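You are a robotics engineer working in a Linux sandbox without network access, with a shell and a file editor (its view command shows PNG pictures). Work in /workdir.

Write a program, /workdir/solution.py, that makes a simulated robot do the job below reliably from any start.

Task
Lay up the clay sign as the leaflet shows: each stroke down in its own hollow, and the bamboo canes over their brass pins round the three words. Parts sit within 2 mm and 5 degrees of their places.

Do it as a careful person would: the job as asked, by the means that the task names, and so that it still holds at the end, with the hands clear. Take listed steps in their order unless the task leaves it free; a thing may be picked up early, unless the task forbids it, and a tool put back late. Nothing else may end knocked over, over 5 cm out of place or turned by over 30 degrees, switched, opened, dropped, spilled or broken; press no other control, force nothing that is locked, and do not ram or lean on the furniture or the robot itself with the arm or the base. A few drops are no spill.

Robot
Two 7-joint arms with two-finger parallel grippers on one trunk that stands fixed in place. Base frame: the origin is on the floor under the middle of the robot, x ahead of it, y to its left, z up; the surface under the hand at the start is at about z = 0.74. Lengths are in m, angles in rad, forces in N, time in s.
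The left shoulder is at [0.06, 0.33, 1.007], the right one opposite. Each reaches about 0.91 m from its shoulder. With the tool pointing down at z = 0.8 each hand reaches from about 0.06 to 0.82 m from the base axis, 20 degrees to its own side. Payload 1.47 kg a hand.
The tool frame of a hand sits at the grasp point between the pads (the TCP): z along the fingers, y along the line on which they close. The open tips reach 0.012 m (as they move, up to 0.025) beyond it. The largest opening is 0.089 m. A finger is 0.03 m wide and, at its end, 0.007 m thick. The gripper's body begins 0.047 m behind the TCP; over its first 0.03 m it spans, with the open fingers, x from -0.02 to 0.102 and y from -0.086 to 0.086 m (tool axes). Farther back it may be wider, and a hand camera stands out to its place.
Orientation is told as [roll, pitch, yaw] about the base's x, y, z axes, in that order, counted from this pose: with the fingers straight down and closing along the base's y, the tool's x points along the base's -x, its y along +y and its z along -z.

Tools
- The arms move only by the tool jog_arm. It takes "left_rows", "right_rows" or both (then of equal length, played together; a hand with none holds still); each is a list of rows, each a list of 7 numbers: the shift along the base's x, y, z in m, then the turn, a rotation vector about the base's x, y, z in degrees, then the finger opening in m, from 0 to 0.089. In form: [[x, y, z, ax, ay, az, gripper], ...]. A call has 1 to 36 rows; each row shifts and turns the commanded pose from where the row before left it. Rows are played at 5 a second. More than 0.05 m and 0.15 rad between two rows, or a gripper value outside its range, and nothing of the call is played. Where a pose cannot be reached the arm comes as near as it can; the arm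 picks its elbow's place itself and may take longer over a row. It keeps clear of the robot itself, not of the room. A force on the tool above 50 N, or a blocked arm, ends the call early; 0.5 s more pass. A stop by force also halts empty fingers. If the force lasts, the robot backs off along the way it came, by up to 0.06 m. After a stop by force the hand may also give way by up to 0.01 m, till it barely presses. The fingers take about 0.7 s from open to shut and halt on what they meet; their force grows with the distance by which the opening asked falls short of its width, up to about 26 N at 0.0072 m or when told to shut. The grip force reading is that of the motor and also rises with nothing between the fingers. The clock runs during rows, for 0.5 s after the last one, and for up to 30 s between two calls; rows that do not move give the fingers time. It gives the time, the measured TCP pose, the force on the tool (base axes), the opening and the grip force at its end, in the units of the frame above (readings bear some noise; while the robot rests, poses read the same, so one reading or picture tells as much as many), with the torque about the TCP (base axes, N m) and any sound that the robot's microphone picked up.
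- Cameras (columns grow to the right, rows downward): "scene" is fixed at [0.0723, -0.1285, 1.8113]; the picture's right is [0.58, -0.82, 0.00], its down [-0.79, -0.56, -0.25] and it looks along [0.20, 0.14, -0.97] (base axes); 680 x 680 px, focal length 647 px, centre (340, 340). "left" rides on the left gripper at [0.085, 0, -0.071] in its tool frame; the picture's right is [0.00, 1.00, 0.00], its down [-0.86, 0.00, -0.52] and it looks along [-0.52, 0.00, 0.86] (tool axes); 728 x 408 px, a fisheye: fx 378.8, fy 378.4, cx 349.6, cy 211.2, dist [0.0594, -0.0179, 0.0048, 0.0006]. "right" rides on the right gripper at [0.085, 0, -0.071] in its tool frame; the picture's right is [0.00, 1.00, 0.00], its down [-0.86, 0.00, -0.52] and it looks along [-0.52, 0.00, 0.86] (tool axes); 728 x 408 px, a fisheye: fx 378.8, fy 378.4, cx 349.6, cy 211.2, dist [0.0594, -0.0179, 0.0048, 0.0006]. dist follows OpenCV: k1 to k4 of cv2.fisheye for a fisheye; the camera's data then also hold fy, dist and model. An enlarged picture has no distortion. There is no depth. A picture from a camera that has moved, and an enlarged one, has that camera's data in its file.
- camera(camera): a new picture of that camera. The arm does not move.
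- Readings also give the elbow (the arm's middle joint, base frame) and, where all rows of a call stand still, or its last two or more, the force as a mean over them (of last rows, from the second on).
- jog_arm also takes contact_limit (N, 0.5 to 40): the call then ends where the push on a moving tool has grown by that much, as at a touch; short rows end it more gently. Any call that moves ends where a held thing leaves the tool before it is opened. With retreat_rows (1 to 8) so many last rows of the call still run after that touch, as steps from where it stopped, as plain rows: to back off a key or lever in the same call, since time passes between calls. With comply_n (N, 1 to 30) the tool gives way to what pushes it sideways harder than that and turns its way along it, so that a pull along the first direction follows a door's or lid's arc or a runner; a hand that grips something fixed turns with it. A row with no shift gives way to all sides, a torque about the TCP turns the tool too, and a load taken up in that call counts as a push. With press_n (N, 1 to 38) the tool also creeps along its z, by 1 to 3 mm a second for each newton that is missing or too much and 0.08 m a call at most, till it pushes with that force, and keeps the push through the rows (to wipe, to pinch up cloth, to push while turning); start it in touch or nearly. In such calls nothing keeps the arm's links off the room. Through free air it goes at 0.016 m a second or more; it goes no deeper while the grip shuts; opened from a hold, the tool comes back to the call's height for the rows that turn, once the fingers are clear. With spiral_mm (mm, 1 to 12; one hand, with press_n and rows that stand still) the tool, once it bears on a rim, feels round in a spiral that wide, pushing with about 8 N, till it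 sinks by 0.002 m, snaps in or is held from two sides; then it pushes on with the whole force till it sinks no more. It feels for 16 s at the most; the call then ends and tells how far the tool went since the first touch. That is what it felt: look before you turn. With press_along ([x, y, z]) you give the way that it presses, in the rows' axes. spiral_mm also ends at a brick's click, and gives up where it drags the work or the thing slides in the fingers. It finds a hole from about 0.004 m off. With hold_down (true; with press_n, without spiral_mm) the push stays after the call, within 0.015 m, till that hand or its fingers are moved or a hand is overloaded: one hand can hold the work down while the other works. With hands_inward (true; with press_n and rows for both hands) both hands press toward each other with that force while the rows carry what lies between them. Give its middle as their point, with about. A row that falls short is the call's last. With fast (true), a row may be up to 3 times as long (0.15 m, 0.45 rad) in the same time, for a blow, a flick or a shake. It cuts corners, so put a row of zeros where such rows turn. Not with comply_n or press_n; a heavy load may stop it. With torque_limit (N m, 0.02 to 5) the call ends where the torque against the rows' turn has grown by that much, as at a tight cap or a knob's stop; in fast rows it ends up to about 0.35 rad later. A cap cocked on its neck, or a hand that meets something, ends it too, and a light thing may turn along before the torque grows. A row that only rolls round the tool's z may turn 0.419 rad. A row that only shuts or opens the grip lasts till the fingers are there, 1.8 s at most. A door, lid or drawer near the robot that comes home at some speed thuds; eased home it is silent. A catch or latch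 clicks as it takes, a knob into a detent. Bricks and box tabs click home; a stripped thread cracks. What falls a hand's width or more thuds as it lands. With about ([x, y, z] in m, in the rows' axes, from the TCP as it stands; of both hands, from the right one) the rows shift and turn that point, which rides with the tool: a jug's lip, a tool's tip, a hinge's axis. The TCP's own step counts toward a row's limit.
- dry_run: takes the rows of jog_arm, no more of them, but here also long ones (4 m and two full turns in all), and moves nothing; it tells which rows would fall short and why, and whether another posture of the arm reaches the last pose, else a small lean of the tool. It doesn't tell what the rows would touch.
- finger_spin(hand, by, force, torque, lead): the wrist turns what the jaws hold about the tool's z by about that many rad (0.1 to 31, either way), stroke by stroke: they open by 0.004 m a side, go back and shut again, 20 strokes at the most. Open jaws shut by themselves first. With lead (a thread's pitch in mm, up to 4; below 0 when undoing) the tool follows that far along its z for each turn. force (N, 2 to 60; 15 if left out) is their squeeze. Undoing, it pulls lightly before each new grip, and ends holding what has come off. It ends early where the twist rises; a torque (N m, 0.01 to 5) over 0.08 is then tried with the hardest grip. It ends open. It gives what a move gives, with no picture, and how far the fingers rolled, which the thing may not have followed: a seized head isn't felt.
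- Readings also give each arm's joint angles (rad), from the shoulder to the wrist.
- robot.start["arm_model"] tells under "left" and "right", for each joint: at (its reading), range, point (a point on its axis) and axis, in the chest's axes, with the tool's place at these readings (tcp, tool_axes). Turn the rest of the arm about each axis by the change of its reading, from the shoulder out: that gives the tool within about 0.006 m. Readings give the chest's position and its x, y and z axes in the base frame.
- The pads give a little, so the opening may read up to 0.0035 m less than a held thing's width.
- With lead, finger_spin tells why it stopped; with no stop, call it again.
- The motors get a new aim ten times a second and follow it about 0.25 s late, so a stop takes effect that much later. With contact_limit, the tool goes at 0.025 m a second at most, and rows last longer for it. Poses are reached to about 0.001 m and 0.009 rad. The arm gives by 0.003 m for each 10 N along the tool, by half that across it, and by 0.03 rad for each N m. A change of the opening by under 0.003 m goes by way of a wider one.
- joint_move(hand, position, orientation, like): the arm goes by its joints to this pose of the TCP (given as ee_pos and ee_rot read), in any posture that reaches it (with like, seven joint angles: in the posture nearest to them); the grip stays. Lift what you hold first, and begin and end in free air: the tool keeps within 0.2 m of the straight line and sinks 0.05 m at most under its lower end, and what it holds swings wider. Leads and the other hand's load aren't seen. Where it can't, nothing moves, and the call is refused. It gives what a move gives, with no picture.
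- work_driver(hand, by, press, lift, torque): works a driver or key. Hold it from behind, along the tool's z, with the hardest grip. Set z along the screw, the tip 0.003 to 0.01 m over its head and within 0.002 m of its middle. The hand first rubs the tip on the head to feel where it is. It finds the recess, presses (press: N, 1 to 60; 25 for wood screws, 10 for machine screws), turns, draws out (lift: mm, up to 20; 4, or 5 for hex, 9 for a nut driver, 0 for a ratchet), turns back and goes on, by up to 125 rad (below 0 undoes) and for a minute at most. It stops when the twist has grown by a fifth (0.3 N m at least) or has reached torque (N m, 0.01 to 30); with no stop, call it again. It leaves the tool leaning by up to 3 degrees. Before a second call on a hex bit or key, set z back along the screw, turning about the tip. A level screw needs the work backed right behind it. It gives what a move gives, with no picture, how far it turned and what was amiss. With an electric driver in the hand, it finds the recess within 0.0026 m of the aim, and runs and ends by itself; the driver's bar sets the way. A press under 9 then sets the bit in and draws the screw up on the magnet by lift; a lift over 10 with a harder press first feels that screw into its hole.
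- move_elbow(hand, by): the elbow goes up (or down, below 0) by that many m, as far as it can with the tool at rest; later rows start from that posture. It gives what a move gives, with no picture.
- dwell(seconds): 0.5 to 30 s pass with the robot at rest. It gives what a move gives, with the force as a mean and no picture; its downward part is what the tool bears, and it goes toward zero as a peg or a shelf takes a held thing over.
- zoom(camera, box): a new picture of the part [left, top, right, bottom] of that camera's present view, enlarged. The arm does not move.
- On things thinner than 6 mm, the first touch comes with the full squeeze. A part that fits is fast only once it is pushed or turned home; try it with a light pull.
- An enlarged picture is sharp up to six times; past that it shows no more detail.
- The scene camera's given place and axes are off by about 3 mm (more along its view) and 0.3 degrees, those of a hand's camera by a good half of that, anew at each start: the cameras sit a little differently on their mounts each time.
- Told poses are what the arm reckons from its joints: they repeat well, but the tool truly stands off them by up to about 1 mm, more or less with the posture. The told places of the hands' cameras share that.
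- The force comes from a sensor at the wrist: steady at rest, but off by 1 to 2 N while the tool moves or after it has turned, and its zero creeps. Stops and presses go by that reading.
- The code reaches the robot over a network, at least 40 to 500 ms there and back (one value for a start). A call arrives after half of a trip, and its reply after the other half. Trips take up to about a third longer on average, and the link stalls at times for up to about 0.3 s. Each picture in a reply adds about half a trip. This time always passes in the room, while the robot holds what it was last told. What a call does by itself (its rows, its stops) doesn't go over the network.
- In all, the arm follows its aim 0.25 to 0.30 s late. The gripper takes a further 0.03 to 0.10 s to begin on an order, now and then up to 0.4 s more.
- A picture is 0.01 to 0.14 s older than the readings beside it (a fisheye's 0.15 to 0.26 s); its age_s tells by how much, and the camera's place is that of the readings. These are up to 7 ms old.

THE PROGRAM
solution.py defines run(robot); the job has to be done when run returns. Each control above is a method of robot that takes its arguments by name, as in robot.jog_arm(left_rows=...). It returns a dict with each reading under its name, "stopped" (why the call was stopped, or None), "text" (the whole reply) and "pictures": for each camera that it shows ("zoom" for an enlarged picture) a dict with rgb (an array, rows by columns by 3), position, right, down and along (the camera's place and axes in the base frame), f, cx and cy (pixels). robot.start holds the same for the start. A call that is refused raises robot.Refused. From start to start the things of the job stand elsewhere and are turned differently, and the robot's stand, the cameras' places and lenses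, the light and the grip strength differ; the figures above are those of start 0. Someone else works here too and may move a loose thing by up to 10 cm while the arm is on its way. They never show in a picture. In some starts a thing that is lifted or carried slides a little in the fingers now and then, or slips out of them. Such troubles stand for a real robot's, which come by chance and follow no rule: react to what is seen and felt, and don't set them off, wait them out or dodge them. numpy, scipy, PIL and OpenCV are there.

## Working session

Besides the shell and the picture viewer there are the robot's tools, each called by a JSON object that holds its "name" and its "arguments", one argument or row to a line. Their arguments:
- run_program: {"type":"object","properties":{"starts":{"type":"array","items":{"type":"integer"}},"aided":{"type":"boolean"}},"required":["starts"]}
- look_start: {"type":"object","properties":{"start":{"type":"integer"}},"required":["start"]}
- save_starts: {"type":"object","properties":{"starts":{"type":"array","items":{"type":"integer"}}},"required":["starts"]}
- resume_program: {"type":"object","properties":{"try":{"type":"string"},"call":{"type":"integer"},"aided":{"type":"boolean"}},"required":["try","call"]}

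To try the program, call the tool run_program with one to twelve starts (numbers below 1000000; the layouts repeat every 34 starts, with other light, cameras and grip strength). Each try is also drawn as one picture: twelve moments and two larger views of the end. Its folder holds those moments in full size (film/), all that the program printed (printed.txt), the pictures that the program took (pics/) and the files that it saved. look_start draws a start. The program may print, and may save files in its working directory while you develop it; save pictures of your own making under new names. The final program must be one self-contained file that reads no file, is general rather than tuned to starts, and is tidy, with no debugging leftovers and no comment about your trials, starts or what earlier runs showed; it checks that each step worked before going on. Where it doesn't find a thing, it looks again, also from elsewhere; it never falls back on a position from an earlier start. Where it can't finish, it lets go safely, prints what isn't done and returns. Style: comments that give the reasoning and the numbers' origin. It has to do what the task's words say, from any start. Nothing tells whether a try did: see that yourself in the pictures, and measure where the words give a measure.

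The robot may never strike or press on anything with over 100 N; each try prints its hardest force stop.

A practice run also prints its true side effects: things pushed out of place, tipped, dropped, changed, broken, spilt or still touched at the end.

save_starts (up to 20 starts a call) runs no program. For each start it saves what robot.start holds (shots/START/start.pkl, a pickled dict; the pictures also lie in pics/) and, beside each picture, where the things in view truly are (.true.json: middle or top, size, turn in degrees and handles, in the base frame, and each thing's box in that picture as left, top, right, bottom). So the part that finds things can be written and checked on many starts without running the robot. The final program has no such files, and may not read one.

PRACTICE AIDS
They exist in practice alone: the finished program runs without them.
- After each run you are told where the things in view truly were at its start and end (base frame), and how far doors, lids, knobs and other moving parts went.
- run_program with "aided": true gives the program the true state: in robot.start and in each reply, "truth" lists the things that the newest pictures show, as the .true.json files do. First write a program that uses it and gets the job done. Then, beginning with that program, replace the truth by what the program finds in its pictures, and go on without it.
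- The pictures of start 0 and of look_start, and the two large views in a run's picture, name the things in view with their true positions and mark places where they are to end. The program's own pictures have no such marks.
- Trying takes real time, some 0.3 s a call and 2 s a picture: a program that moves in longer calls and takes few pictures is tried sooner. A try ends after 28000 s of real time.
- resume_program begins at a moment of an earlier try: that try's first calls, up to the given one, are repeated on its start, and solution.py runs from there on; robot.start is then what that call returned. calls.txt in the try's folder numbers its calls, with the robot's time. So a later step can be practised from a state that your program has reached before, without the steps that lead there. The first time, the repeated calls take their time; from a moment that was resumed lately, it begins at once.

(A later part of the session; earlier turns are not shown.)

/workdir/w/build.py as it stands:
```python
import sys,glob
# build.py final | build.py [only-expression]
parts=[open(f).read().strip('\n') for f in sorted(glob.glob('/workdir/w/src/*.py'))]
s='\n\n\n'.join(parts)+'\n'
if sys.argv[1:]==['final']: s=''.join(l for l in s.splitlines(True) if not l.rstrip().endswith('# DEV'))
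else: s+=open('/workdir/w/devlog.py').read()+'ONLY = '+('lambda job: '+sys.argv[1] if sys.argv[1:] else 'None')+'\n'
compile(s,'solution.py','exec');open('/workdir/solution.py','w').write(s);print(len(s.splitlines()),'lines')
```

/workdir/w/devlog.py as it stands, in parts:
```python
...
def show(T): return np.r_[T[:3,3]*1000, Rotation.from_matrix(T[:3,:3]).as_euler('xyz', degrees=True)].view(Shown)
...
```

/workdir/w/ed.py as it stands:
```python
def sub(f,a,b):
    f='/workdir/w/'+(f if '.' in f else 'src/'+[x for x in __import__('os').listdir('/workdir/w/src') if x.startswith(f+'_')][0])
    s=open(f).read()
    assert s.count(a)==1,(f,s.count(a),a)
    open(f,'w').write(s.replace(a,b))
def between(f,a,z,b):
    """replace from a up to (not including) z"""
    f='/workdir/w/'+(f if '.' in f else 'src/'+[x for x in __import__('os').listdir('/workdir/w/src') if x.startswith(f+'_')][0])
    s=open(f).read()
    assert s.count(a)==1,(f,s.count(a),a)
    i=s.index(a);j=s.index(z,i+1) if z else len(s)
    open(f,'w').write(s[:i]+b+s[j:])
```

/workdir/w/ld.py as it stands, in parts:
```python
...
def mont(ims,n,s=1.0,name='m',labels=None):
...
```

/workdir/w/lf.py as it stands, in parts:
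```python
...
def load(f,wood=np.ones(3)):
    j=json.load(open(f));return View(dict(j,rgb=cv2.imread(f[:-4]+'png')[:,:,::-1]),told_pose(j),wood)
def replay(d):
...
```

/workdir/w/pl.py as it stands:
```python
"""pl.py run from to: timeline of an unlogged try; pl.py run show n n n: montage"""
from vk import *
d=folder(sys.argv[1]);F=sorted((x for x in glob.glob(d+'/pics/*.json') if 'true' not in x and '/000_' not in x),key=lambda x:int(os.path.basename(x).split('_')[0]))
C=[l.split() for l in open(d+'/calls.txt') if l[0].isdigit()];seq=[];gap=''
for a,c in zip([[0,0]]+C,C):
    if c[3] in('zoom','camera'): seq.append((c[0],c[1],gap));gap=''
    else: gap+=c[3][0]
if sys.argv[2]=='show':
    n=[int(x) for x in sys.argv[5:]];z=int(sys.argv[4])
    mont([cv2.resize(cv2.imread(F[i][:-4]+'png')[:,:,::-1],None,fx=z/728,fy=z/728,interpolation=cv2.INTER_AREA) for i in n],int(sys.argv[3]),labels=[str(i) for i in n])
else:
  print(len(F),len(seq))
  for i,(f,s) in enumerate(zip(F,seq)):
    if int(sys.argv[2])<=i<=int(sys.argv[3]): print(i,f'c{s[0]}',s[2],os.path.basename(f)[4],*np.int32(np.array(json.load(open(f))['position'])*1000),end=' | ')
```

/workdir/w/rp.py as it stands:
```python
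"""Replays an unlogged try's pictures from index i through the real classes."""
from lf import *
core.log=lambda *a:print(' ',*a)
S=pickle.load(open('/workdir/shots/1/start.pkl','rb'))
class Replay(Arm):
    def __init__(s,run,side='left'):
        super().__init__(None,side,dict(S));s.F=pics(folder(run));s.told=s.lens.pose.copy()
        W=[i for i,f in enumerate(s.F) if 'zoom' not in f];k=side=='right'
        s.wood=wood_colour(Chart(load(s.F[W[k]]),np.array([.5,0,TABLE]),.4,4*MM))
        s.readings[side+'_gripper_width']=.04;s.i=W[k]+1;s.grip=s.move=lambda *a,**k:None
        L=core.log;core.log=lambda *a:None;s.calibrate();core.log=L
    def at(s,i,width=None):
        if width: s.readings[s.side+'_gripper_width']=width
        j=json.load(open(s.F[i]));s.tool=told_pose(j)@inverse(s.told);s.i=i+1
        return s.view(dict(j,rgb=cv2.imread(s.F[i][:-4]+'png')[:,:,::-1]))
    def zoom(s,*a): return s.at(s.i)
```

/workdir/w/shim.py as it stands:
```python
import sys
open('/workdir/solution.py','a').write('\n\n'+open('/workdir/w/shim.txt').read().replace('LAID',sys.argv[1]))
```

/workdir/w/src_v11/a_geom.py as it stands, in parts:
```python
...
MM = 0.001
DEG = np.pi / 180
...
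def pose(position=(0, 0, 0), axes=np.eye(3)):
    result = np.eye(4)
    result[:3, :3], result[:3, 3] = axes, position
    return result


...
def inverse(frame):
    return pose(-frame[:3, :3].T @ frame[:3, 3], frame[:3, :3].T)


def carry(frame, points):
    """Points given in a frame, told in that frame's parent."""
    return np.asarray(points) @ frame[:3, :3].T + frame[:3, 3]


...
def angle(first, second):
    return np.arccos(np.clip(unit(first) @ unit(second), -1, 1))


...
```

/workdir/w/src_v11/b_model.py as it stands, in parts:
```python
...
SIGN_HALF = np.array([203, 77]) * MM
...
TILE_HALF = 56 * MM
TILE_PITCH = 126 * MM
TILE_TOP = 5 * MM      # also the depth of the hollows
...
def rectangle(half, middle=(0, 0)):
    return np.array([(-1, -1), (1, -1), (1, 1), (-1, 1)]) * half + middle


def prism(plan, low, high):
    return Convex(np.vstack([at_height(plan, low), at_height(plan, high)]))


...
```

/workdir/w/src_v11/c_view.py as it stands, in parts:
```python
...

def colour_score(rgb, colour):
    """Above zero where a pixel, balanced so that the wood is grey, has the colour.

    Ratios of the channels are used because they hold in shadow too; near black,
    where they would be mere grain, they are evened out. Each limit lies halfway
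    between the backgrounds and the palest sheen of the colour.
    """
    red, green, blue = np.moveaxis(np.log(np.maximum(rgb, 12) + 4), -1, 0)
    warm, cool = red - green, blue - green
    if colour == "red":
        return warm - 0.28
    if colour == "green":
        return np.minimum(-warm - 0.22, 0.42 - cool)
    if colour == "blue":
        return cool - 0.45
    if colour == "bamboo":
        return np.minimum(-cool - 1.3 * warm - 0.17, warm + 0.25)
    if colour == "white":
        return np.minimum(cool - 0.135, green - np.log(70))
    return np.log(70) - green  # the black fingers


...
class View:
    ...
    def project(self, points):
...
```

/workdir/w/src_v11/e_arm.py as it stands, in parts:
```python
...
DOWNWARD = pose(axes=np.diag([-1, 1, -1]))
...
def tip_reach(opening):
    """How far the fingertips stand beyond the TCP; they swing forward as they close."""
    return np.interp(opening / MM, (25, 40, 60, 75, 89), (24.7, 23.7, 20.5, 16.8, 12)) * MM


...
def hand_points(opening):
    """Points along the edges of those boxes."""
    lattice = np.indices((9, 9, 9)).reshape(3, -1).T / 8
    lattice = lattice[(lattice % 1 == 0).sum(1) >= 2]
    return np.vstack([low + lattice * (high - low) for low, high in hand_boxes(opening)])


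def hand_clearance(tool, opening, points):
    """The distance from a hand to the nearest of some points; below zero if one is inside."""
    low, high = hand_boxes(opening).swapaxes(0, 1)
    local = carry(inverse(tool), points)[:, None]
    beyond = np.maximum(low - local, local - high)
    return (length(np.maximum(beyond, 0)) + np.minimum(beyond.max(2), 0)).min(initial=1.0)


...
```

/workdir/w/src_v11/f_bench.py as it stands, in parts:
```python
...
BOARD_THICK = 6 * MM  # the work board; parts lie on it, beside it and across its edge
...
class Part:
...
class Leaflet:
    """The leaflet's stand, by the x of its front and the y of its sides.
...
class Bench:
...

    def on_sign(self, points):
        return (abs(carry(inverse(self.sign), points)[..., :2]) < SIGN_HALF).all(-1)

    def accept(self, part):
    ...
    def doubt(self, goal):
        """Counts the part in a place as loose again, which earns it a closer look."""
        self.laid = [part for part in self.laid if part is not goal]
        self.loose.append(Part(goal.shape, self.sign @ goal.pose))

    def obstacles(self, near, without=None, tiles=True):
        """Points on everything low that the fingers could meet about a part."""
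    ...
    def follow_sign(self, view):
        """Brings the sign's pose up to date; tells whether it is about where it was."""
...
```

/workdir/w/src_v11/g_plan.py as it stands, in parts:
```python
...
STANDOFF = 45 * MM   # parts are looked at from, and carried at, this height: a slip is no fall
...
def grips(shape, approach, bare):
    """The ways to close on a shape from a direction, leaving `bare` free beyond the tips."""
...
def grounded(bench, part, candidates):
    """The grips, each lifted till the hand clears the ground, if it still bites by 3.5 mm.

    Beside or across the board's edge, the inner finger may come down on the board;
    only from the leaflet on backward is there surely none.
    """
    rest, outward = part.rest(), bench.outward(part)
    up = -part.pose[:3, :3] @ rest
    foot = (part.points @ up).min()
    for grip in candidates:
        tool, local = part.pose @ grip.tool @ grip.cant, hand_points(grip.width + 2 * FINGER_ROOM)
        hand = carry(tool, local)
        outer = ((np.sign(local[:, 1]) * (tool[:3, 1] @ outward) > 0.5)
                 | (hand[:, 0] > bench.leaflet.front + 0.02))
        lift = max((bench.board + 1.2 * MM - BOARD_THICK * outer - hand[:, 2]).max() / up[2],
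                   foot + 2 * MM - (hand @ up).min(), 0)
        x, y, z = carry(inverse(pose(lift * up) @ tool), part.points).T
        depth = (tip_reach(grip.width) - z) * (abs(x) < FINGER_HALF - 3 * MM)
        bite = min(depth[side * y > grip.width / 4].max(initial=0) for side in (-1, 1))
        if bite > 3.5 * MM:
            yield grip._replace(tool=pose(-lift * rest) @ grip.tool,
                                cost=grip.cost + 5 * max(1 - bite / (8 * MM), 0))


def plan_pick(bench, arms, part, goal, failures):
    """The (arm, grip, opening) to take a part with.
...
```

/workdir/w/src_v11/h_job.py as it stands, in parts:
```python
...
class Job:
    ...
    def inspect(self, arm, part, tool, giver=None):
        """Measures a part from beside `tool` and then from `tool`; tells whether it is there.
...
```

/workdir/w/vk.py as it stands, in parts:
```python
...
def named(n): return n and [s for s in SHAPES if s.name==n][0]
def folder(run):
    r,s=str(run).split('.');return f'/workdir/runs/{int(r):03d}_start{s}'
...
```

View /workdir/w/m.png

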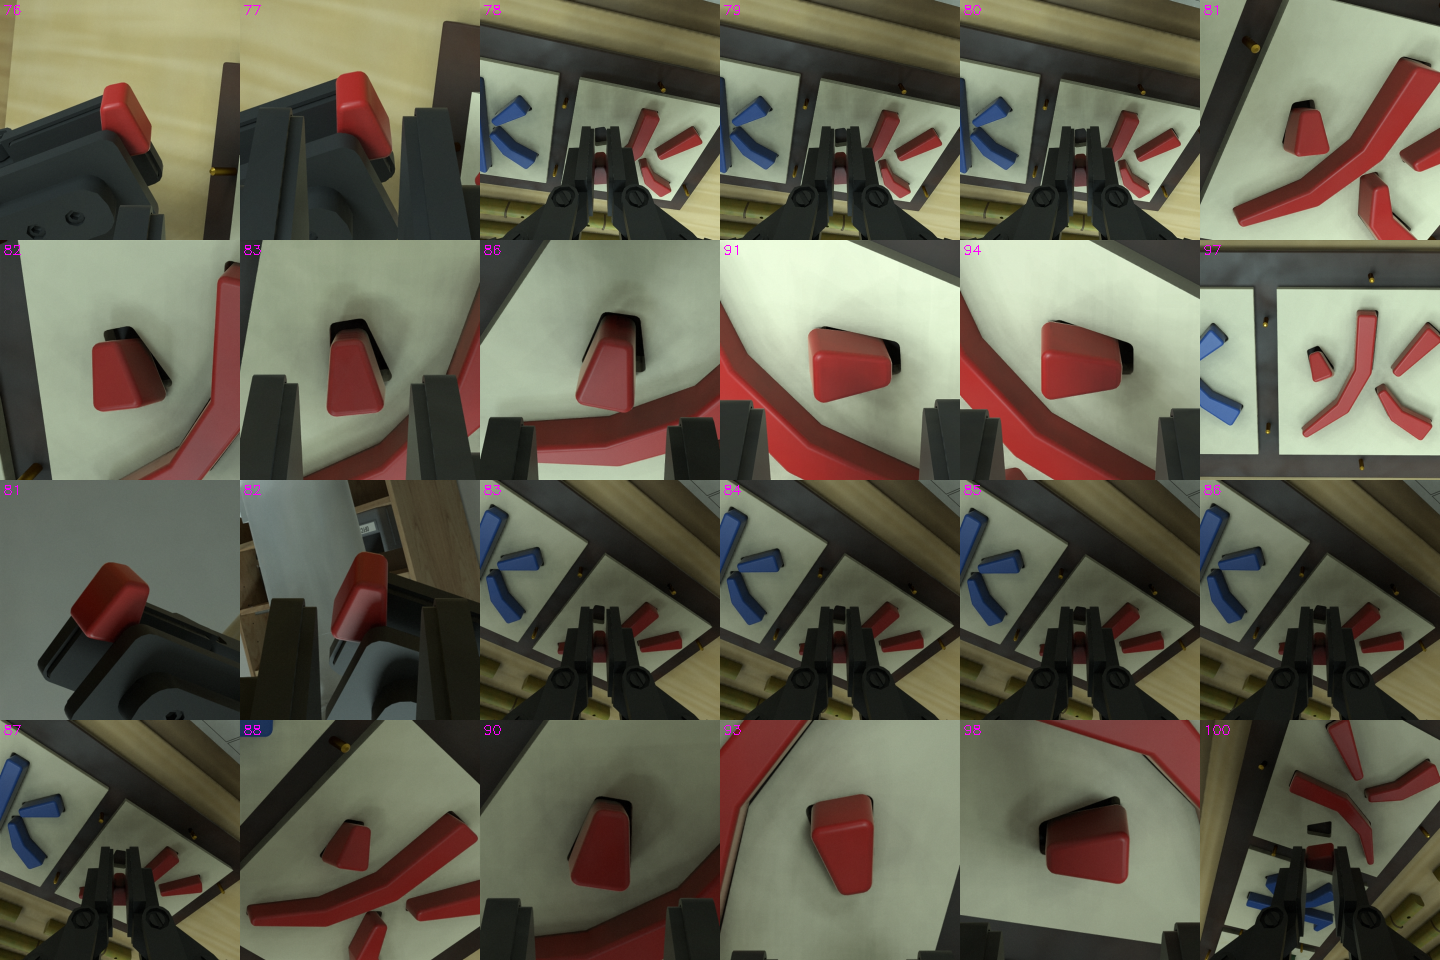

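```bash
cd /workdir/w; export OMP_NUM_THREADS=1 OPENBLAS_NUM_THREADS=1; cat > t99.py <<'E'
from rp import *
import inspect as I
new=core.colour_score;ns=dict(vars(core));exec(I.getsource(new).replace('np.maximum(rgb, 12)','rgb'),ns);old=ns['colour_score']
ims=[]
for run,ii in (('50.331317',(78,80)),('50.202602',(83,86))):
  a=Replay(run,'left')
  for i in ii:
    v=a.at(i,.01);c=v.project(carry(a.tool,[(0,0,tip_reach(.01))]))[0].astype(int);r=v.rgb[c[1]-60:c[1]+60,c[0]-40:c[0]+40]
    ims+=[cv2.resize(np.uint8(x),None,fx=3,fy=3,interpolation=cv2.INTER_NEAREST) for x in (np.clip(r*4,0,255),np.dstack([old(r,'red')>0]*3)*255,np.dstack([new(r,'red')>0]*3)*255)]
mont(ims,6)
E
python t99.py
```

```text
(no output)
```

View /workdir/w/m.png

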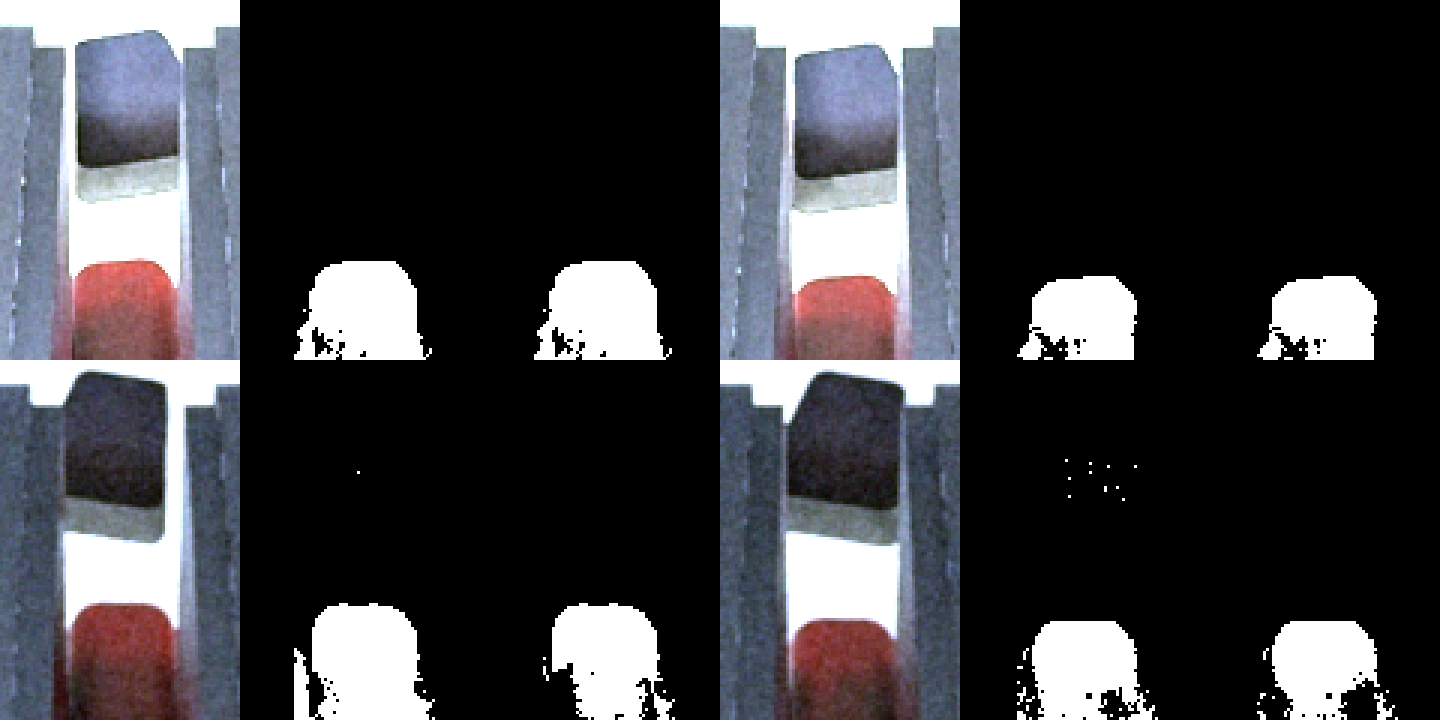

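```bash
cd /workdir/w; python build.py; grep -n "def true_slide" -A14 devlog.py; grep -n "def log_part" -A16 devlog.py
```

```text
2226 lines
67:def true_slide(arm):
68-    t, e = true_offset(Part(arm.load.shape, arm.tool @ arm.load.pose))
69-    return f"true {(e @ arm.tool[:3, :3] / MM).view(Shown)} tilt {t['tilt']}" if t else ''
70-def keep(tag, part, views, **more):
71-    job = DEVS.get('job')
72-    if job: DEVS['kept'].append(dict(tag=tag, shape=part and part.shape.name, pose=part and part.pose, views=[(v.meta, [(s.pose, s.solid.points, s.depth) for s in v.screens]) for v in views], sign=job.bench.sign,
73-        parts=[(p.shape.name, p.pose) for p in job.bench.parts()], hands=[(a.tool, a.width) for a in job.arms], time=job.arms[0].readings['time'], truth=DEVS['truth'], **more))
74-def finish():
75-    pickle.dump(DEVS['kept'], open('kept.pkl', 'wb')); pickle.dump(DEVS['track'], open('track.pkl', 'wb'))
76-    DEVS['hitches'] = 99; print('real', round(time.time() - DEVS['t']), 'cpu', round(time.process_time()), 'pictures', DEVS['n'])
52:def log_part(tag, part, quiet=False):
53-    P = carry(part.pose, part.shape.points); lo, hi = part.shape.points.min(0), part.shape.points.max(0); c = carry(part.pose, (lo + hi) / 2)
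54-    T = [t for t in DEVS['truth'] if part.shape.colour in t['name']]
55-    err = ''
56-    if T:
57-        t = min(T, key=lambda t: length(t['centre'] - c)); e = (c - t['centre']) / MM
58-        if length(e) < 30: err = f"err {e.view(Shown)} tilt {t['tilt']}"
59-    if not quiet or not part.upright: log(tag, part.shape.name if quiet else '', show(part.pose), err, picture_number())
60-def true_offset(part):
61-    lo, hi = part.shape.points.min(0), part.shape.points.max(0); c = carry(part.pose, (lo + hi) / 2)
62-    T = [t for t in DEVS['truth'] if part.shape.colour in t['name']]
63-    if T:
64-        t = min(T, key=lambda t: length(t['centre'] - c))
65-        if length(t['centre'] - c) < 0.03: return t, t['centre'] - c
66-    return None, None
67-def true_slide(arm):
68-    t, e = true_offset(Part(arm.load.shape, arm.tool @ arm.load.pose))
```

{"name": "run_program", "arguments": {
  "starts": [331317,202602],
  "aided": true
}}

```text
start 331317: the program ran to its end; ended at 640 s after 397 calls; force stops 0; side effects: none; picture: runs/051_start331317/film.png
truly, at the start (base frame, m): three-square sign middle [0.475, 0.16, 0.756], turned -90.0 degrees; long straight green stroke middle [0.473, 0.458, 0.753], turned -163.0 degrees; angled green stroke middle [0.455, 0.574, 0.751], turned 88.0 degrees; short straight green stroke middle [0.617, 0.448, 0.747], turned -130.0 degrees; hooked blue stroke middle [0.412, -0.113, 0.754], turned 129.0 degrees; angled blue stroke middle [0.354, 0.41, 0.753], turned -159.0 degrees; short blue stroke middle [0.511, -0.202, 0.754], turned -102.0 degrees; curved blue stroke middle [0.631, 0.552, 0.747], turned 172.0 degrees; drop red stroke middle [0.364, -0.257, 0.744], turned -151.0 degrees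; short red stroke middle [0.344, 0.516, 0.753], turned -102.0 degrees; long curved red stroke middle [0.444, -0.231, 0.754], turned -4.0 degrees; curved red stroke middle [0.357, -0.199, 0.754], turned -95.0 degrees; short bamboo cane middle [0.36, 0.305, 0.753], turned -90.0 degrees; short bamboo cane middle [0.36, 0.16, 0.753], turned -90.0 degrees; short bamboo cane middle [0.36, 0.015, 0.753], turned -90.0 degrees; short bamboo cane middle [0.256, -0.112, 0.753], turned 124.0 degrees
truly, at the end (base frame, m): three-square sign middle [0.473, 0.157, 0.756], turned -90.0 degrees; long straight green stroke middle [0.484, 0.284, 0.76], turned -90.0 degrees; angled green stroke middle [0.462, 0.29, 0.76], turned -90.0 degrees; short straight green stroke middle [0.461, 0.248, 0.76], turned 90.0 degrees; hooked blue stroke middle [0.472, 0.163, 0.76], turned -90.0 degrees; angled blue stroke middle [0.471, 0.184, 0.76], turned -90.0 degrees; short blue stroke middle [0.494, 0.131, 0.76], turned -91.0 degrees; curved blue stroke middle [0.458, 0.129, 0.76], turned -90.0 degrees; drop red stroke middle [0.482, 0.061, 0.76], turned -92.0 degrees; short red stroke middle [0.491, 0.001, 0.76], turned -90.0 degrees; long curved red stroke middle [0.473, 0.05, 0.76], turned -91.0 degrees; curved red stroke middle [0.449, 0.006, 0.76], turned -90.0 degrees; short bamboo cane middle [0.474, 0.346, 0.76], turned -1.0 degrees; short bamboo cane middle [0.474, 0.22, 0.76], turned -1.0 degrees; short bamboo cane middle [0.472, 0.095, 0.76], turned 0.0 degrees; short bamboo cane middle [0.472, -0.032, 0.761], turned 179.0 degrees
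real 733 cpu 49 pictures 114
The sign is laid up.

start 202602: the program ran to its end; ended at 838 s after 450 calls; force stops 0; side effects: none; picture: runs/051_start202602/film.png
truly, at the start (base frame, m): three-square sign middle [0.575, 0.11, 0.756], turned -90.0 degrees; long straight green stroke middle [0.575, 0.45, 0.753], turned -164.0 degrees; angled green stroke middle [0.55, 0.357, 0.753], turned -171.0 degrees; short straight green stroke middle [0.658, 0.382, 0.753], turned 26.0 degrees; hooked blue stroke middle [0.47, -0.218, 0.753], turned -116.0 degrees; angled blue stroke middle [0.463, 0.455, 0.753], turned -33.0 degrees; short blue stroke middle [0.412, -0.113, 0.753], turned -83.0 degrees; curved blue stroke middle [0.761, 0.467, 0.747], turned 165.0 degrees; drop red stroke middle [0.321, -0.037, 0.747], turned -107.0 degrees; short red stroke middle [0.366, 0.387, 0.753], turned 106.0 degrees; long curved red stroke middle [0.63, -0.169, 0.753], turned -125.0 degrees; curved red stroke middle [0.537, -0.132, 0.753], turned -171.0 degrees; short bamboo cane middle [0.46, 0.255, 0.753], turned -90.0 degrees; short bamboo cane middle [0.46, 0.11, 0.753], turned -90.0 degrees; short bamboo cane middle [0.46, -0.035, 0.753], turned -90.0 degrees; short bamboo cane middle [0.357, -0.205, 0.753], turned -90.0 degrees
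truly, at the end (base frame, m): three-square sign middle [0.575, 0.109, 0.756], turned -90.0 degrees; long straight green stroke middle [0.584, 0.236, 0.76], turned 90.0 degrees; angled green stroke middle [0.563, 0.243, 0.76], turned -90.0 degrees; short straight green stroke middle [0.562, 0.2, 0.76], turned 90.0 degrees; hooked blue stroke middle [0.574, 0.114, 0.76], turned -90.0 degrees; angled blue stroke middle [0.572, 0.135, 0.76], turned -90.0 degrees; short blue stroke middle [0.596, 0.083, 0.76], turned -90.0 degrees; curved blue stroke middle [0.56, 0.081, 0.76], turned -90.0 degrees; drop red stroke middle [0.584, 0.013, 0.761], turned -90.0 degrees; short red stroke middle [0.594, -0.047, 0.761], turned -90.0 degrees; long curved red stroke middle [0.576, 0.002, 0.761], turned -90.0 degrees; curved red stroke middle [0.551, -0.043, 0.761], turned -90.0 degrees; short bamboo cane middle [0.575, 0.299, 0.76], turned 180.0 degrees; short bamboo cane middle [0.575, 0.173, 0.76], turned 0.0 degrees; short bamboo cane middle [0.574, 0.046, 0.76], turned 0.0 degrees; short bamboo cane middle [0.575, -0.08, 0.761], turned 180.0 degrees
real 899 cpu 60 pictures 129
The sign is laid up.
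```

```bash
cd /workdir/w; cp solution_v11.py ../solution.py; for s in 331317 202602; do awk '/===== drop red/{p=1} /===== short cane/{p=0} p' ../runs/051_start$s/log.txt | cut -c1-190 | head -24; echo; done; echo ---; for f in ../runs/0{15,21,22,24,25,30}_*/log.txt; do awk -v f=$f '/===== /{p=0;m=0} /===== drop red/{p=1} p&&/meeting/{m=1;printf "\n%s ", substr(f,9,16)} p&&m&&/closed|tap|sight/{printf "%s %s %s %s| ",$2,$3,$4,$5}' $f; done 2>/dev/null
```

```text
378 ===== drop red stroke try 0
388 inspect 0.91 free 1.9/1.9 flat 2.6 by 4  [364.6 -256.7 746.4 -90 55 -150.5] err [0.4 0.2 1.5] tilt 90 #76
388 plan right w14.0 c0.78 spin343 [-12.6 -23.7 0 -90 0 125]
395 closed 14.0 of 14.0 [-0.1 0 -0.1 0 0.2 0]
396 meeting [420 0 828 21.3 54.2 83.1] [-5.4 19.7 23.2 0 0 -77.7] 169.6195221769211 33.60103773366554
410 inspect 0.99 free 0.2/56.2 flat 0.0 by 1  [421.2 -0.2 828.2 22.3 53.1 84.2] err [-0.1 -0.5 0.6] tilt 57 #78
416 closed 8.8 of 8.3 [0 0.6 0.1 -0.2 0.2 0.2]
428 sight s0.94/248 p0.95/39 1.9 2.2 moved [-0.8 0 0 0 0 0.3] true [0.1 0.6 -0.5] tilt 0 #79
433 tap  short -0.3 [0.6 -0.5 0.3 -0.3 0.3 -0.5]
438 in place? drop red stroke p1.00/64 gap 0.9 #80
441 in place? angled green stroke p0.91/94 gap 1.5 #82
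441 ===== short blue stroke try 0
449 inspect 0.83 free 5.1/3.8 flat 5.3 by 2  [492 133 760.2 0 0 -90.2] err [-2.1 1.3 0.2] tilt 0 #84
449 accepted

518 ===== drop red stroke try 0
532 elbow right 0.8 -> 0.8
534 inspect 0.98 free 1.1/0.3 flat 1.1 by 1  [321 -37.4 745.9 90 -77.7 -107.5] err [0 -0.2 -0.2] tilt 90 #91
534 plan right w14.0 c1.40 spin155 [27.5 -6.4 0 -90 0 -77.7]
545 inspect 0.98 free 0.9/0.2 flat 0.8 by 0  [321 -37.5 745.5 90 -77.7 -107.5] err [0.1 -0.3 -0.7] tilt 90 #93
545 plan right w14.0 c1.84 spin155 [28.2 -7.9 0 -90 0 -77.7]
555 closed 13.9 of 14.0 [-0.2 -0.1 -0.3 0 0.1 -0.5]
557 meeting [420 0 851.2 -44 -41.5 -67.5] [-10.2 15.8 23.2 0 0 -55] 173.39604170529438 165.38440753386115
569 inspect 0.95 free 1.6/41.5 flat 0.0 by 2  [420.5 2 850.7 -44.4 -40.9 -67.6] err [0 0.3 0] tilt 57 #95
576 closed 9.3 of 9.1 [0.8 -0.3 0.1 0 0 0.2]
587 sight s0.99/257 p1.00/30 0.4 0.1 moved [-0.3 0 0 0 0 -0.2] true [-0.4 0 1.1] tilt 0 #96
593 tap  short 2.8 [0.4 -0.2 -2.8 0.2 -0.2 0.3]
595 sight s0.96/254 p1.00/21 0.4 0.1 moved [-1.3 0 0 0 0 -0.1] true [-0.8 0.7 0.1] tilt 5 #97
600 tap  short -0.0 [0 0.3 0 -0.1 0.2 0.2]
607 in place? drop red stroke p1.00/68 gap 0.6 #98
610 in place? curved blue stroke p0.78/69 gap 1.9 #100

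---

021_start20411/l closed 17.5 of 17.2| sight s0.96/275 p1.00/16 0.0| tap short 0.2 [0.3| 
021_start20414/l closed 13.6 of 13.0| 
021_start20421/l closed 17.7 of 16.1| 
021_start20430/l closed 17.5 of 17.2| sight s0.93/275 p1.00/19 0.1| tap short -0.7 [-0.7| 
022_start30614/l closed 13.7 of 13.0| 
```

```bash
cd /workdir/w; export OMP_NUM_THREADS=1 OPENBLAS_NUM_THREADS=1; sed -n 1,30p src/b_model.py; grep -n "bare\|entry" src/b_model.py; cat src/e_arm.py | sed -n 1,75p
```

```text
# ---------------------------------------------------------------------------
# The kit. Its sizes were measured in enlarged hand-camera pictures, scaled by
# the arm's own travel. The sign's frame has its origin in the middle, on the
# floor of the hollows, with x along the words and y up the characters.
# ---------------------------------------------------------------------------

SIGN_HALF = np.array([203, 77]) * MM
SIGN_BASE = 8 * MM     # thickness of the dark plate under the tiles
TILE_HALF = 56 * MM
TILE_PITCH = 126 * MM
TILE_TOP = 5 * MM      # also the depth of the hollows
PIN_TOP = 11.5 * MM
HOLE_RADIUS = 2 * MM   # for pins of radius 1.5 mm
PART_HEIGHT = 14 * MM
STROKE_PLAY = 0.7 * MM  # between a stroke and its hollow, on each side
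STROKE_CORNER, STROKE_EDGE = 2.1 * MM, 1.5 * MM  # radii of upright and of level edges
CANE_RADIUS = 6 * MM   # a cane is 12 mm wide, flat below and half round above
RIM_SPACING = 4 * MM   # between the points by which the sign is measured
SHARP = 0.03 * MM      # how well a crisp edge is known
ASKEW = 3.5 * DEG      # the task's 5 degrees less what a picture may misjudge
COLOURS = ("green", "blue", "red", "bamboo")

# Corners of each hollow in mm from its tile's middle: anticlockwise, down one
# flank and back up the other. The order within a word leaves the fingers room.
HOLLOWS = {
    "angled green": [(-38.65, 13.65), (-39.16, -37.25), (24.68, -36.72), (24.67, -25.44),
                     (-26.86, -24.95), (-27.35, 13.67)],
    "long green": [(-6.13, 41.65), (-6.13, -21.71), (6.18, -21.75), (6.16, 41.65)],
    "short green": [(28.89, 13.55), (28.87, -37.69), (41.17, -37.69), (41.2, 13.48)],
87:                    free = np.isinf(other.entry(eye, points + 0.1 * MM * normals))
104:    homes: its place on the sign; entry: height of its foot when it starts to go in;
109:    entry = TILE_TOP
111:    bare = TILE_TOP + 0.5 * MM  # left free under the fingertips, so that it can go right in
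150:    entry = PIN_TOP
152:    bare = 3.5 * MM  # the pads must reach the flat of its sides; it slides down the last 1.5 mm

# ---------------------------------------------------------------------------
# The arms
# ---------------------------------------------------------------------------

DOWNWARD = pose(axes=np.diag([-1, 1, -1]))
# From the arm model: the links from joint to joint, the kink in the forearm,
# and how far joint 6 is behind and beside the TCP.
UPPER_ARM, FOREARM, FOREARM_KINK = 0.298, 0.351, 0.222
WRIST_BEHIND, WRIST_BESIDE = 0.247, 0.076
FOLDED, STRETCHED = 0.15, 0.641  # from the shoulder to joint 6: 0.134 and 0.649 less margins
FINGER_HALF, FINGER_THICK = 15.7 * MM, 7.25 * MM
PAD_INSET = 1.1 * MM  # from a finger's edges to its rubber
WIDEST = 0.089
STRIDE = 0.04  # a row through free air
STILL = np.zeros(6)  # a row that doesn't move


class Hitch(Exception):
    """A step did not go as planned; the job lets go, looks again and tries anew."""


def tip_reach(opening):
    """How far the fingertips stand beyond the TCP; they swing forward as they close."""
    return np.interp(opening / MM, (25, 40, 60, 75, 89), (24.7, 23.7, 20.5, 16.8, 12)) * MM


def hand_boxes(opening):
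    """Boxes (low and high corner, tool frame) round a hand, measured by the other's camera."""
    gap, tip, half, thick = np.array([opening / 2, tip_reach(opening), FINGER_HALF,
                                      FINGER_THICK]) / MM
    finger = np.array([((-half, gap, -15), (half, gap + thick, tip)),
                       ((-7, gap, -15), (7, gap + 13.5, tip - 9)),  # its back
                       ((-14, gap + 8, -30), (14, gap + 35, -15)),  # its links
                       ((-14, 0, -47), (14, gap + 50, -30))])
    body = [((-25, -52, -140), (25, 52, -47)),
            ((-57, -45, -260), (45, 45, -80)),   # plug and wrist
            ((25, -15, -100), (110, 15, -65))]   # camera
    return np.vstack([finger, np.sort(finger * (1, -1, 1), axis=1), body]) * MM


@lru_cache
def hand_points(opening):
    """Points along the edges of those boxes."""
    lattice = np.indices((9, 9, 9)).reshape(3, -1).T / 8
    lattice = lattice[(lattice % 1 == 0).sum(1) >= 2]
    return np.vstack([low + lattice * (high - low) for low, high in hand_boxes(opening)])


def hand_clearance(tool, opening, points):
    """The distance from a hand to the nearest of some points; below zero if one is inside."""
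    low, high = hand_boxes(opening).swapaxes(0, 1)
    local = carry(inverse(tool), points)[:, None]
    beyond = np.maximum(low - local, local - high)
    return (length(np.maximum(beyond, 0)) + np.minimum(beyond.max(2), 0)).min(initial=1.0)


class Arm:
    """One arm with its gripper and camera. `readings` is shared with the other arm."""

    def __init__(self, robot, side, readings):
        self.robot, self.side, self.readings = robot, side, readings
        self.outward = 1 if side == "left" else -1
        self.shoulder = readings["chest position"] + np.dot(
            readings["arm_model"][side]["point"][0], readings["chest axes"])
        self.columns = self.shoulder[:2] * [(1, 1), (1, -1)]  # its own, and the other arm's
        self.opening = min(self.width, WIDEST)
        self.load, self.load_width = None, 0  # the part in the fingers, posed in the tool frame
        self.wood = np.ones(3)
        self.read_tool()
        picture = readings["pictures"][side]
        self.lens = View(picture, inverse(self.tool) @ told_pose(picture))  # in the tool frame

    def read_tool(self):
        axes = Rotation.from_euler("xyz", self.readings[self.side + "_ee_rot"]).as_matrix()
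```

```bash
cd /workdir/w; export OMP_NUM_THREADS=1 OPENBLAS_NUM_THREADS=1; cat > t100.py <<'E'
from rp import *
drop=named('drop red stroke');cases=[]
for run,first,sets in (('50.331317',81,(82,85,90,93)),('50.202602',88,(89,92,97))):
    L=core.log;core.log=lambda *a:None;b,_=replay(folder(run));core.log=L
    b.laid=b.goals[:10];goal=b.goals[10];a=Replay(run,'left');r=Replay(run,'right')
    b.follow_sign(a.at(first,.013));b.follow_sign(a.at(first,.013));b.doubt(goal);part=b.loose[0]
    job=Job.__new__(Job);job.bench=b;job.travel=job.aside=lambda *a:None
    for i in sets:
        a.at(i-1,.022);job.inspect(a,part,None);b.follow_sign(a.at(i+2))
        print('  local',show(inverse(b.sign@goal.pose)@part.pose),f'tilt {part.tilt/DEG:.0f}')
        tool=a.tool@pose(STANDOFF*Z);hand=carry(inverse(b.sign)@tool,hand_points(.022))
        print('  actual tool: lowest over tile',((hand[:,2].min()-TILE_TOP)/MM).round(1),'lean',round(angle(tool[:3,2],-Z)/DEG))
        cases.append((b.sign,part.pose,a.tool))
        r.tool=pose((.3,-.43,1))@DOWNWARD
        arm,g,o=plan_pick(b,[a,r],part,goal,1);tool=part.pose@g.tool@g.cant;hand=carry(inverse(b.sign)@tool,hand_points(o))
        print('  plan',arm.side,f'w{g.width/MM:.1f} c{g.cost:.2f}',show(g.tool@DOWNWARD),'lowest',((hand[:,2].min()-TILE_TOP)/MM).round(1))
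pickle.dump(cases,open('cocked.pkl','wb'))
E
python t100.py; python pl.py 50.331317 95 108
```

```text
  inspect 0.88 free 4.1/19.9 flat 16.5 by 4  [481.63  64.58 762.94 -19.33  -4.93 -94.5 ]  #0
  local [ -0.48  -1.43   3.1  -19.33  -4.93  -4.58] tilt 20
  actual tool: lowest over tile 1.1 lean 0
  plan left w13.0 c1.08 [ -3.29   2.47  23.2    0.     0.   -54.97] lowest -4.5
  inspect 0.80 free 6.6/21.2 flat 25.4 by 1  [481.35  63.53 762.95 -19.61  -8.19 -92.36]  #0
  local [ -0.14  -1.85   2.55 -19.61  -8.19  -2.47] tilt 21
  actual tool: lowest over tile -5.1 lean 19
  plan left w13.0 c1.08 [ -3.29   2.47  23.2    0.     0.   -54.97] lowest -5.0
  inspect 0.88 free 3.7/20.3 flat 14.7 by 2  [482.68  62.29 763.95 -18.43  -8.67 -90.95]  #0
  local [  0.05  -1.66   2.61 -18.43  -8.67  -1.11] tilt 20
  actual tool: lowest over tile -1.8 lean 15
  plan left w13.0 c1.08 [ -2.34   1.11  23.2    0.     0.   -54.97] lowest -3.9
  inspect 0.94 free 2.2/22.5 flat 18.3 by 1  [482.63  62.64 764.96 -20.25 -10.   -91.81]  #0
  local [ -0.23  -1.64   3.29 -20.25 -10.    -1.96] tilt 22
  actual tool: lowest over tile -4.0 lean 19
  plan left w13.0 c1.08 [ -3.29   2.47  23.2    0.     0.   -54.97] lowest -4.4
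  inspect 0.88 free 4.6/17.4 flat 12.4 by 2  [584.97  14.48 763.07 -16.4   -5.95 -88.28]  #0
  local [ -0.9    0.26   2.81 -16.4   -5.95   1.69] tilt 17
  actual tool: lowest over tile 1.6 lean 0
  plan left w12.2 c1.62 [ -1.38  10.47  23.2    0.     0.   102.29] lowest -5.1
  inspect 0.83 free 5.2/18.8 flat 13.7 by 1  [586.03  14.42 762.88 -17.43  -7.15 -88.07]  #0
  local [ -0.4   -0.26   2.83 -17.43  -7.15   1.9 ] tilt 19
  actual tool: lowest over tile -4.4 lean 18
  plan left w12.2 c1.62 [ -1.38  10.47  23.2    0.     0.   102.29] lowest -5.9
  inspect 0.92 free 2.6/18.8 flat 16.3 by 1  [585.37  15.18 763.07 -17.51  -6.83 -89.1 ]  #0
  local [ -0.5   -0.16   2.97 -17.51  -6.83   0.88] tilt 19
  actual tool: lowest over tile -3.7 lean 19
  plan left w11.0 c2.07 [ -2.66  13.57  23.2    0.     0.   102.29] lowest -6.7
143 143
95 c307  z 491 165 893 | 96 c313 jjjjj l 648 72 1190 | 97 c314  z 648 72 1190 | 98 c317 jj z 613 27 874 | 99 c319 j z 595 110 874 | 100 c320  z 595 110 874 | 101 c326 jjjjj l 650 68 1191 | 102 c327  z 650 68 1191 | 103 c330 jj z 397 162 921 | 104 c332 j z 480 161 901 | 105 c333  z 480 161 901 | 106 c339 jjjjj z 450 145 890 | 107 c346 jjjjjj z 389 87 904 | 108 c349 jj l 574 158 1031 | 
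```

```bash
cd /workdir/w; export OMP_NUM_THREADS=1 OPENBLAS_NUM_THREADS=1; grep -n "TILES\b\|^SQUARES" src/*.py; python - <<'E'
from ed import *
sub('f','''    def on_sign(self, points):
        return (abs(carry(inverse(self.sign), points)[..., :2]) < SIGN_HALF).all(-1)
''','''    def on_sign(self, points, half=SIGN_HALF):
        return (abs(carry(inverse(self.sign), points)[..., :2]) < half).all(-1)
''')
sub('g','''        lift = max((bench.board + 1.2 * MM - BOARD_THICK * outer - hand[:, 2]).max() / up[2],
                   foot + 2 * MM - (hand @ up).min(), 0)
''','''        ground = np.where(bench.on_sign(hand, TILES_HALF), bench.sign[2, 3] + TILE_TOP,
                          bench.board + 1.2 * MM - BOARD_THICK * outer)
        lift = max((ground - hand[:, 2]).max() / up[2], foot + 2 * MM - (hand @ up).min(), 0)
''')
E
```

```text
src/b_model.py:181:SQUARES = [rectangle(TILE_HALF, (tile * TILE_PITCH, 0)) for tile in (-1, 0, 1)]
src/b_model.py:183:TILES = prism(rectangle((TILE_PITCH + TILE_HALF, TILE_HALF)), -5 * MM, TILE_TOP + 1 * MM)
src/f_bench.py:151:        screens = [self.leaflet.screen, Screen(self.sign, TILES),
```

```bash
cd /workdir/w; export OMP_NUM_THREADS=1 OPENBLAS_NUM_THREADS=1; python - <<'E'
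from ed import *
sub('b','''TILES = prism(rectangle((TILE_PITCH + TILE_HALF, TILE_HALF)), -5 * MM, TILE_TOP + 1 * MM)''','''TILES_HALF = TILE_PITCH + TILE_HALF, TILE_HALF  # of all three together
TILES = prism(rectangle(TILES_HALF), -5 * MM, TILE_TOP + 1 * MM)''')
E
cat > t101.py <<'E'
from rp import *
run='50.331317';core.log=lambda *a:None;a=Replay(run,'left');r=Replay(run,'right');r.tool=pose((.3,-.43,1))@DOWNWARD
B={}
for n,(s,p,t) in enumerate(pickle.load(open('cocked.pkl','rb'))):
    b=Bench();b.sign=s;b.laid=b.goals[:10];b.leaflet=Leaflet(s[0,3]+.117,s[1,3]-.21,s[1,3]+.21);goal=b.goals[10];part=Part(goal.shape,p);b.loose=[part];a.tool=t
    arm,g,o=plan_pick(b,[a,r],part,goal,1);tool=part.pose@g.tool@g.cant;hand=carry(inverse(b.sign)@tool,hand_points(o))
    x,y,z=carry(inverse(tool),part.points).T
    print(arm.side,f'w{g.width/MM:.1f} o{o/MM:.0f} c{g.cost:.2f}',show(g.tool@DOWNWARD),'lowest',((hand[:,2].min()-TILE_TOP)/MM).round(1),f'bite {(tip_reach(g.width)-z.min())/MM:.1f} x {x.min()/MM:.0f}..{x.max()/MM:.0f} clear {hand_clearance(tool,o,b.obstacles(part,part))/MM:.1f}/{hand_clearance(tool,o,b.obstacles(part,part,False))/MM:.1f}')
print([(round(g.width/MM,1),round(g.cost,2),round(inverse(g.tool)[0,3]/MM,1)) for g in grips(goal.shape,(0,0,-1),goal.shape.bare)[::2]])
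E
python t101.py | sed 's/np.float64//g'
```

```text
left w13.0 o21 c3.78 [ -3.29   2.47  28.01   0.     0.   -54.97] lowest 0.0 bite 3.7 x -13..6 clear 3.1/3.1
left w13.0 o21 c3.73 [ -2.34   1.11  27.94   0.     0.   -54.97] lowest -0.0 bite 3.8 x -11..8 clear 2.7/2.7
left w13.0 o21 c3.35 [ -2.34   1.11  27.33   0.     0.   -54.97] lowest -0.0 bite 4.4 x -11..8 clear 2.0/2.5
left w13.0 o21 c3.33 [ -2.34   1.11  27.29   0.     0.   -54.97] lowest 0.0 bite 4.4 x -11..8 clear 2.0/3.5
left w13.0 o21 c2.78 [ -2.34   1.11  26.42   0.     0.   -54.97] lowest -0.0 bite 5.3 x -11..8 clear 2.8/2.8
left w13.0 o21 c3.00 [ -2.34   1.11  26.77   0.     0.   125.03] lowest -0.0 bite 4.9 x -8..11 clear 2.4/2.6
left w13.0 o21 c2.94 [ -2.34   1.11  26.67   0.     0.   125.03] lowest -0.0 bite 5.0 x -8..11 clear 2.6/2.6
[(17.2, 1.0, 8.6), (17.2, 1.0, 7.2), (17.2, 1.0, 5.7), (17.2, 1.0, 4.3), (17.2, 1.0, 2.9), (17.2, 1.0, 1.4), (17.2, 1.0, -0.0), (17.2, 1.0, -1.4), (17.2, 1.0, -2.9), (17.2, 1.0, -4.3), (17.2, 1.0, -5.8), (17.2, 1.0, -7.2), (17.2, 1.0, -8.6), (13.0, 1.08, 6.0), (13.0, 1.08, 4.4), (13.0, 1.08, 2.7), (13.0, 1.08, 1.0), (13.0, 1.08, -0.6), (13.0, 1.08, -2.3), (13.0, 1.08, -3.9), (13.0, 1.08, -5.6), (13.0, 1.09, 5.6), (13.0, 1.09, 3.9), (13.0, 1.09, 2.3), (13.0, 1.09, 0.6), (13.0, 1.09, -1.0), (13.0, 1.09, -2.7), (13.0, 1.09, -4.3), (13.0, 1.09, -6.0), (17.2, 1.1, 10.0), (17.2, 1.1, -10.1), (13.0, 1.13, 7.7), (13.0, 1.13, -7.2), (13.0, 1.14, 7.2), (13.0, 1.14, -7.6), (17.2, 1.14, 11.5), (17.2, 1.14, -11.5), (13.0, 1.18, -8.9), (13.0, 1.19, 8.9), (13.0, 1.23, 9.3), (13.0, 1.24, -9.3), (13.0, 1.28, 11.0), (13.0, 1.29, -10.9), (17.2, 1.32, 12.9), (17.2, 1.32, -12.9), (13.0, 1.39, 12.6), (13.0, 1.39, -12.6), (17.2, 1.42, -14.4), (17.2, 1.43, 14.3), (13.0, 1.49, 14.3), (13.0, 1.49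, -14.2), (13.0, 1.54, 15.9), (13.0, 1.54, -15.9), (12.2, 1.62, -10.5), (12.2, 1.62, 10.5), (17.2, 1.64, -15.8), (13.0, 1.64, 17.6), (13.0, 1.64, -17.5), (17.2, 1.64, 15.8), (13.0, 1.69, -19.2), (11.0, 2.07, -13.8), (11.0, 2.07, 13.8), (10.2, 2.18, -15.5), (10.2, 2.19, 15.5), (16.1, 2.3, -17.2), (16.0, 2.32, 17.2), (9.1, 2.4, -18.8), (9.1, 2.4, 18.8), (8.3, 2.55, -20.4), (8.3, 2.55, 20.4)]
```

```bash
cd /workdir/w; python - <<'E'
from ed import *
sub('g','''    """The grips, each lifted till the hand clears the ground, if it still bites by 3.5 mm.
''','''    """The grips, each lifted till the hand clears ground and tiles, if it still bites by 3.5 mm.
''')
E
python build.py; python shim.py "self.goals[:10]"
```

```text
2228 lines
```

{"name": "resume_program", "arguments": {
  "try": "050_start331317",
  "call": 295
}}

```text
start 331317: the program ran to its end; ended at 748 s after 168 calls; force stops 0; side effects: none; picture: runs/052_start331317/film.png
truly, at the start (base frame, m): three-square sign middle [0.475, 0.16, 0.756], turned -90.0 degrees; long straight green stroke middle [0.473, 0.458, 0.753], turned -163.0 degrees; angled green stroke middle [0.455, 0.574, 0.751], turned 88.0 degrees; short straight green stroke middle [0.617, 0.448, 0.747], turned -130.0 degrees; hooked blue stroke middle [0.412, -0.113, 0.754], turned 129.0 degrees; angled blue stroke middle [0.354, 0.41, 0.753], turned -159.0 degrees; short blue stroke middle [0.511, -0.202, 0.754], turned -102.0 degrees; curved blue stroke middle [0.631, 0.552, 0.747], turned 172.0 degrees; drop red stroke middle [0.364, -0.257, 0.744], turned -151.0 degrees; short red stroke middle [0.344, 0.516, 0.753], turned -102.0 degrees; long curved red stroke middle [0.444, -0.231,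 0.754], turned -4.0 degrees; curved red stroke middle [0.357, -0.199, 0.754], turned -95.0 degrees; short bamboo cane middle [0.36, 0.305, 0.753], turned -90.0 degrees; short bamboo cane middle [0.36, 0.16, 0.753], turned -90.0 degrees; short bamboo cane middle [0.36, 0.015, 0.753], turned -90.0 degrees; short bamboo cane middle [0.256, -0.112, 0.753], turned 124.0 degrees
truly, at the end (base frame, m): three-square sign middle [0.475, 0.159, 0.756], turned -90.0 degrees; long straight green stroke middle [0.485, 0.285, 0.76], turned -90.0 degrees; angled green stroke middle [0.464, 0.293, 0.76], turned -90.0 degrees; short straight green stroke middle [0.463, 0.25, 0.76], turned 89.0 degrees; hooked blue stroke middle [0.475, 0.164, 0.76], turned -90.0 degrees; angled blue stroke middle [0.473, 0.185, 0.76], turned -90.0 degrees; short blue stroke middle [0.497, 0.133, 0.76], turned -90.0 degrees; curved blue stroke middle [0.461, 0.13, 0.76], turned -89.0 degrees; drop red stroke middle [0.485, 0.062, 0.76], turned -91.0 degrees; short red stroke middle [0.494, 0.003, 0.76], turned -90.0 degrees; long curved red stroke middle [0.476, 0.051, 0.76], turned -90.0 degrees; curved red stroke middle [0.451, 0.007, 0.76], turned -91.0 degrees; short bamboo cane middle [0.475, 0.348, 0.76], turned 180.0 degrees; short bamboo cane middle [0.476, 0.222, 0.76], turned 0.0 degrees; short bamboo cane middle [0.475, 0.096, 0.76], turned 0.0 degrees; short bamboo cane middle [0.475, -0.03, 0.76], turned 180.0 degrees
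real 262 cpu 29 pictures 53
The sign is laid up.
```

{"name": "resume_program", "arguments": {
  "try": "050_start202602",
  "call": 318
}}

```text
start 202602: the program ran to its end; ended at 970 s after 202 calls; force stops 0; side effects: none; picture: runs/053_start202602/film.png
truly, at the start (base frame, m): three-square sign middle [0.575, 0.11, 0.756], turned -90.0 degrees; long straight green stroke middle [0.575, 0.45, 0.753], turned -164.0 degrees; angled green stroke middle [0.55, 0.357, 0.753], turned -171.0 degrees; short straight green stroke middle [0.658, 0.382, 0.753], turned 26.0 degrees; hooked blue stroke middle [0.47, -0.218, 0.753], turned -116.0 degrees; angled blue stroke middle [0.463, 0.455, 0.753], turned -33.0 degrees; short blue stroke middle [0.412, -0.113, 0.753], turned -83.0 degrees; curved blue stroke middle [0.761, 0.467, 0.747], turned 165.0 degrees; drop red stroke middle [0.321, -0.037, 0.747], turned -107.0 degrees; short red stroke middle [0.366, 0.387, 0.753], turned 106.0 degrees; long curved red stroke middle [0.63, -0.169, 0.753], turned -125.0 degrees; curved red stroke middle [0.537, -0.132, 0.753], turned -171.0 degrees; short bamboo cane middle [0.46, 0.255, 0.753], turned -90.0 degrees; short bamboo cane middle [0.46, 0.11, 0.753], turned -90.0 degrees; short bamboo cane middle [0.46, -0.035, 0.753], turned -90.0 degrees; short bamboo cane middle [0.357, -0.205, 0.753], turned -90.0 degrees
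truly, at the end (base frame, m): three-square sign middle [0.575, 0.109, 0.756], turned -90.0 degrees; long straight green stroke middle [0.586, 0.235, 0.76], turned 90.0 degrees; angled green stroke middle [0.564, 0.243, 0.76], turned -90.0 degrees; short straight green stroke middle [0.563, 0.201, 0.76], turned 90.0 degrees; hooked blue stroke middle [0.574, 0.114, 0.76], turned -90.0 degrees; angled blue stroke middle [0.573, 0.135, 0.76], turned -90.0 degrees; short blue stroke middle [0.597, 0.083, 0.761], turned -90.0 degrees; curved blue stroke middle [0.561, 0.081, 0.761], turned -90.0 degrees; drop red stroke middle [0.585, 0.012, 0.761], turned -90.0 degrees; short red stroke middle [0.595, -0.047, 0.761], turned -90.0 degrees; long curved red stroke middle [0.577, 0.002, 0.761], turned -90.0 degrees; curved red stroke middle [0.552, -0.042, 0.761], turned -90.0 degrees; short bamboo cane middle [0.575, 0.298, 0.76], turned -179.0 degrees; short bamboo cane middle [0.576, 0.173, 0.76], turned 0.0 degrees; short bamboo cane middle [0.575, 0.047, 0.761], turned 0.0 degrees; short bamboo cane middle [0.575, -0.08, 0.761], turned 0.0 degrees
real 332 cpu 31 pictures 67
The sign is laid up.
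```

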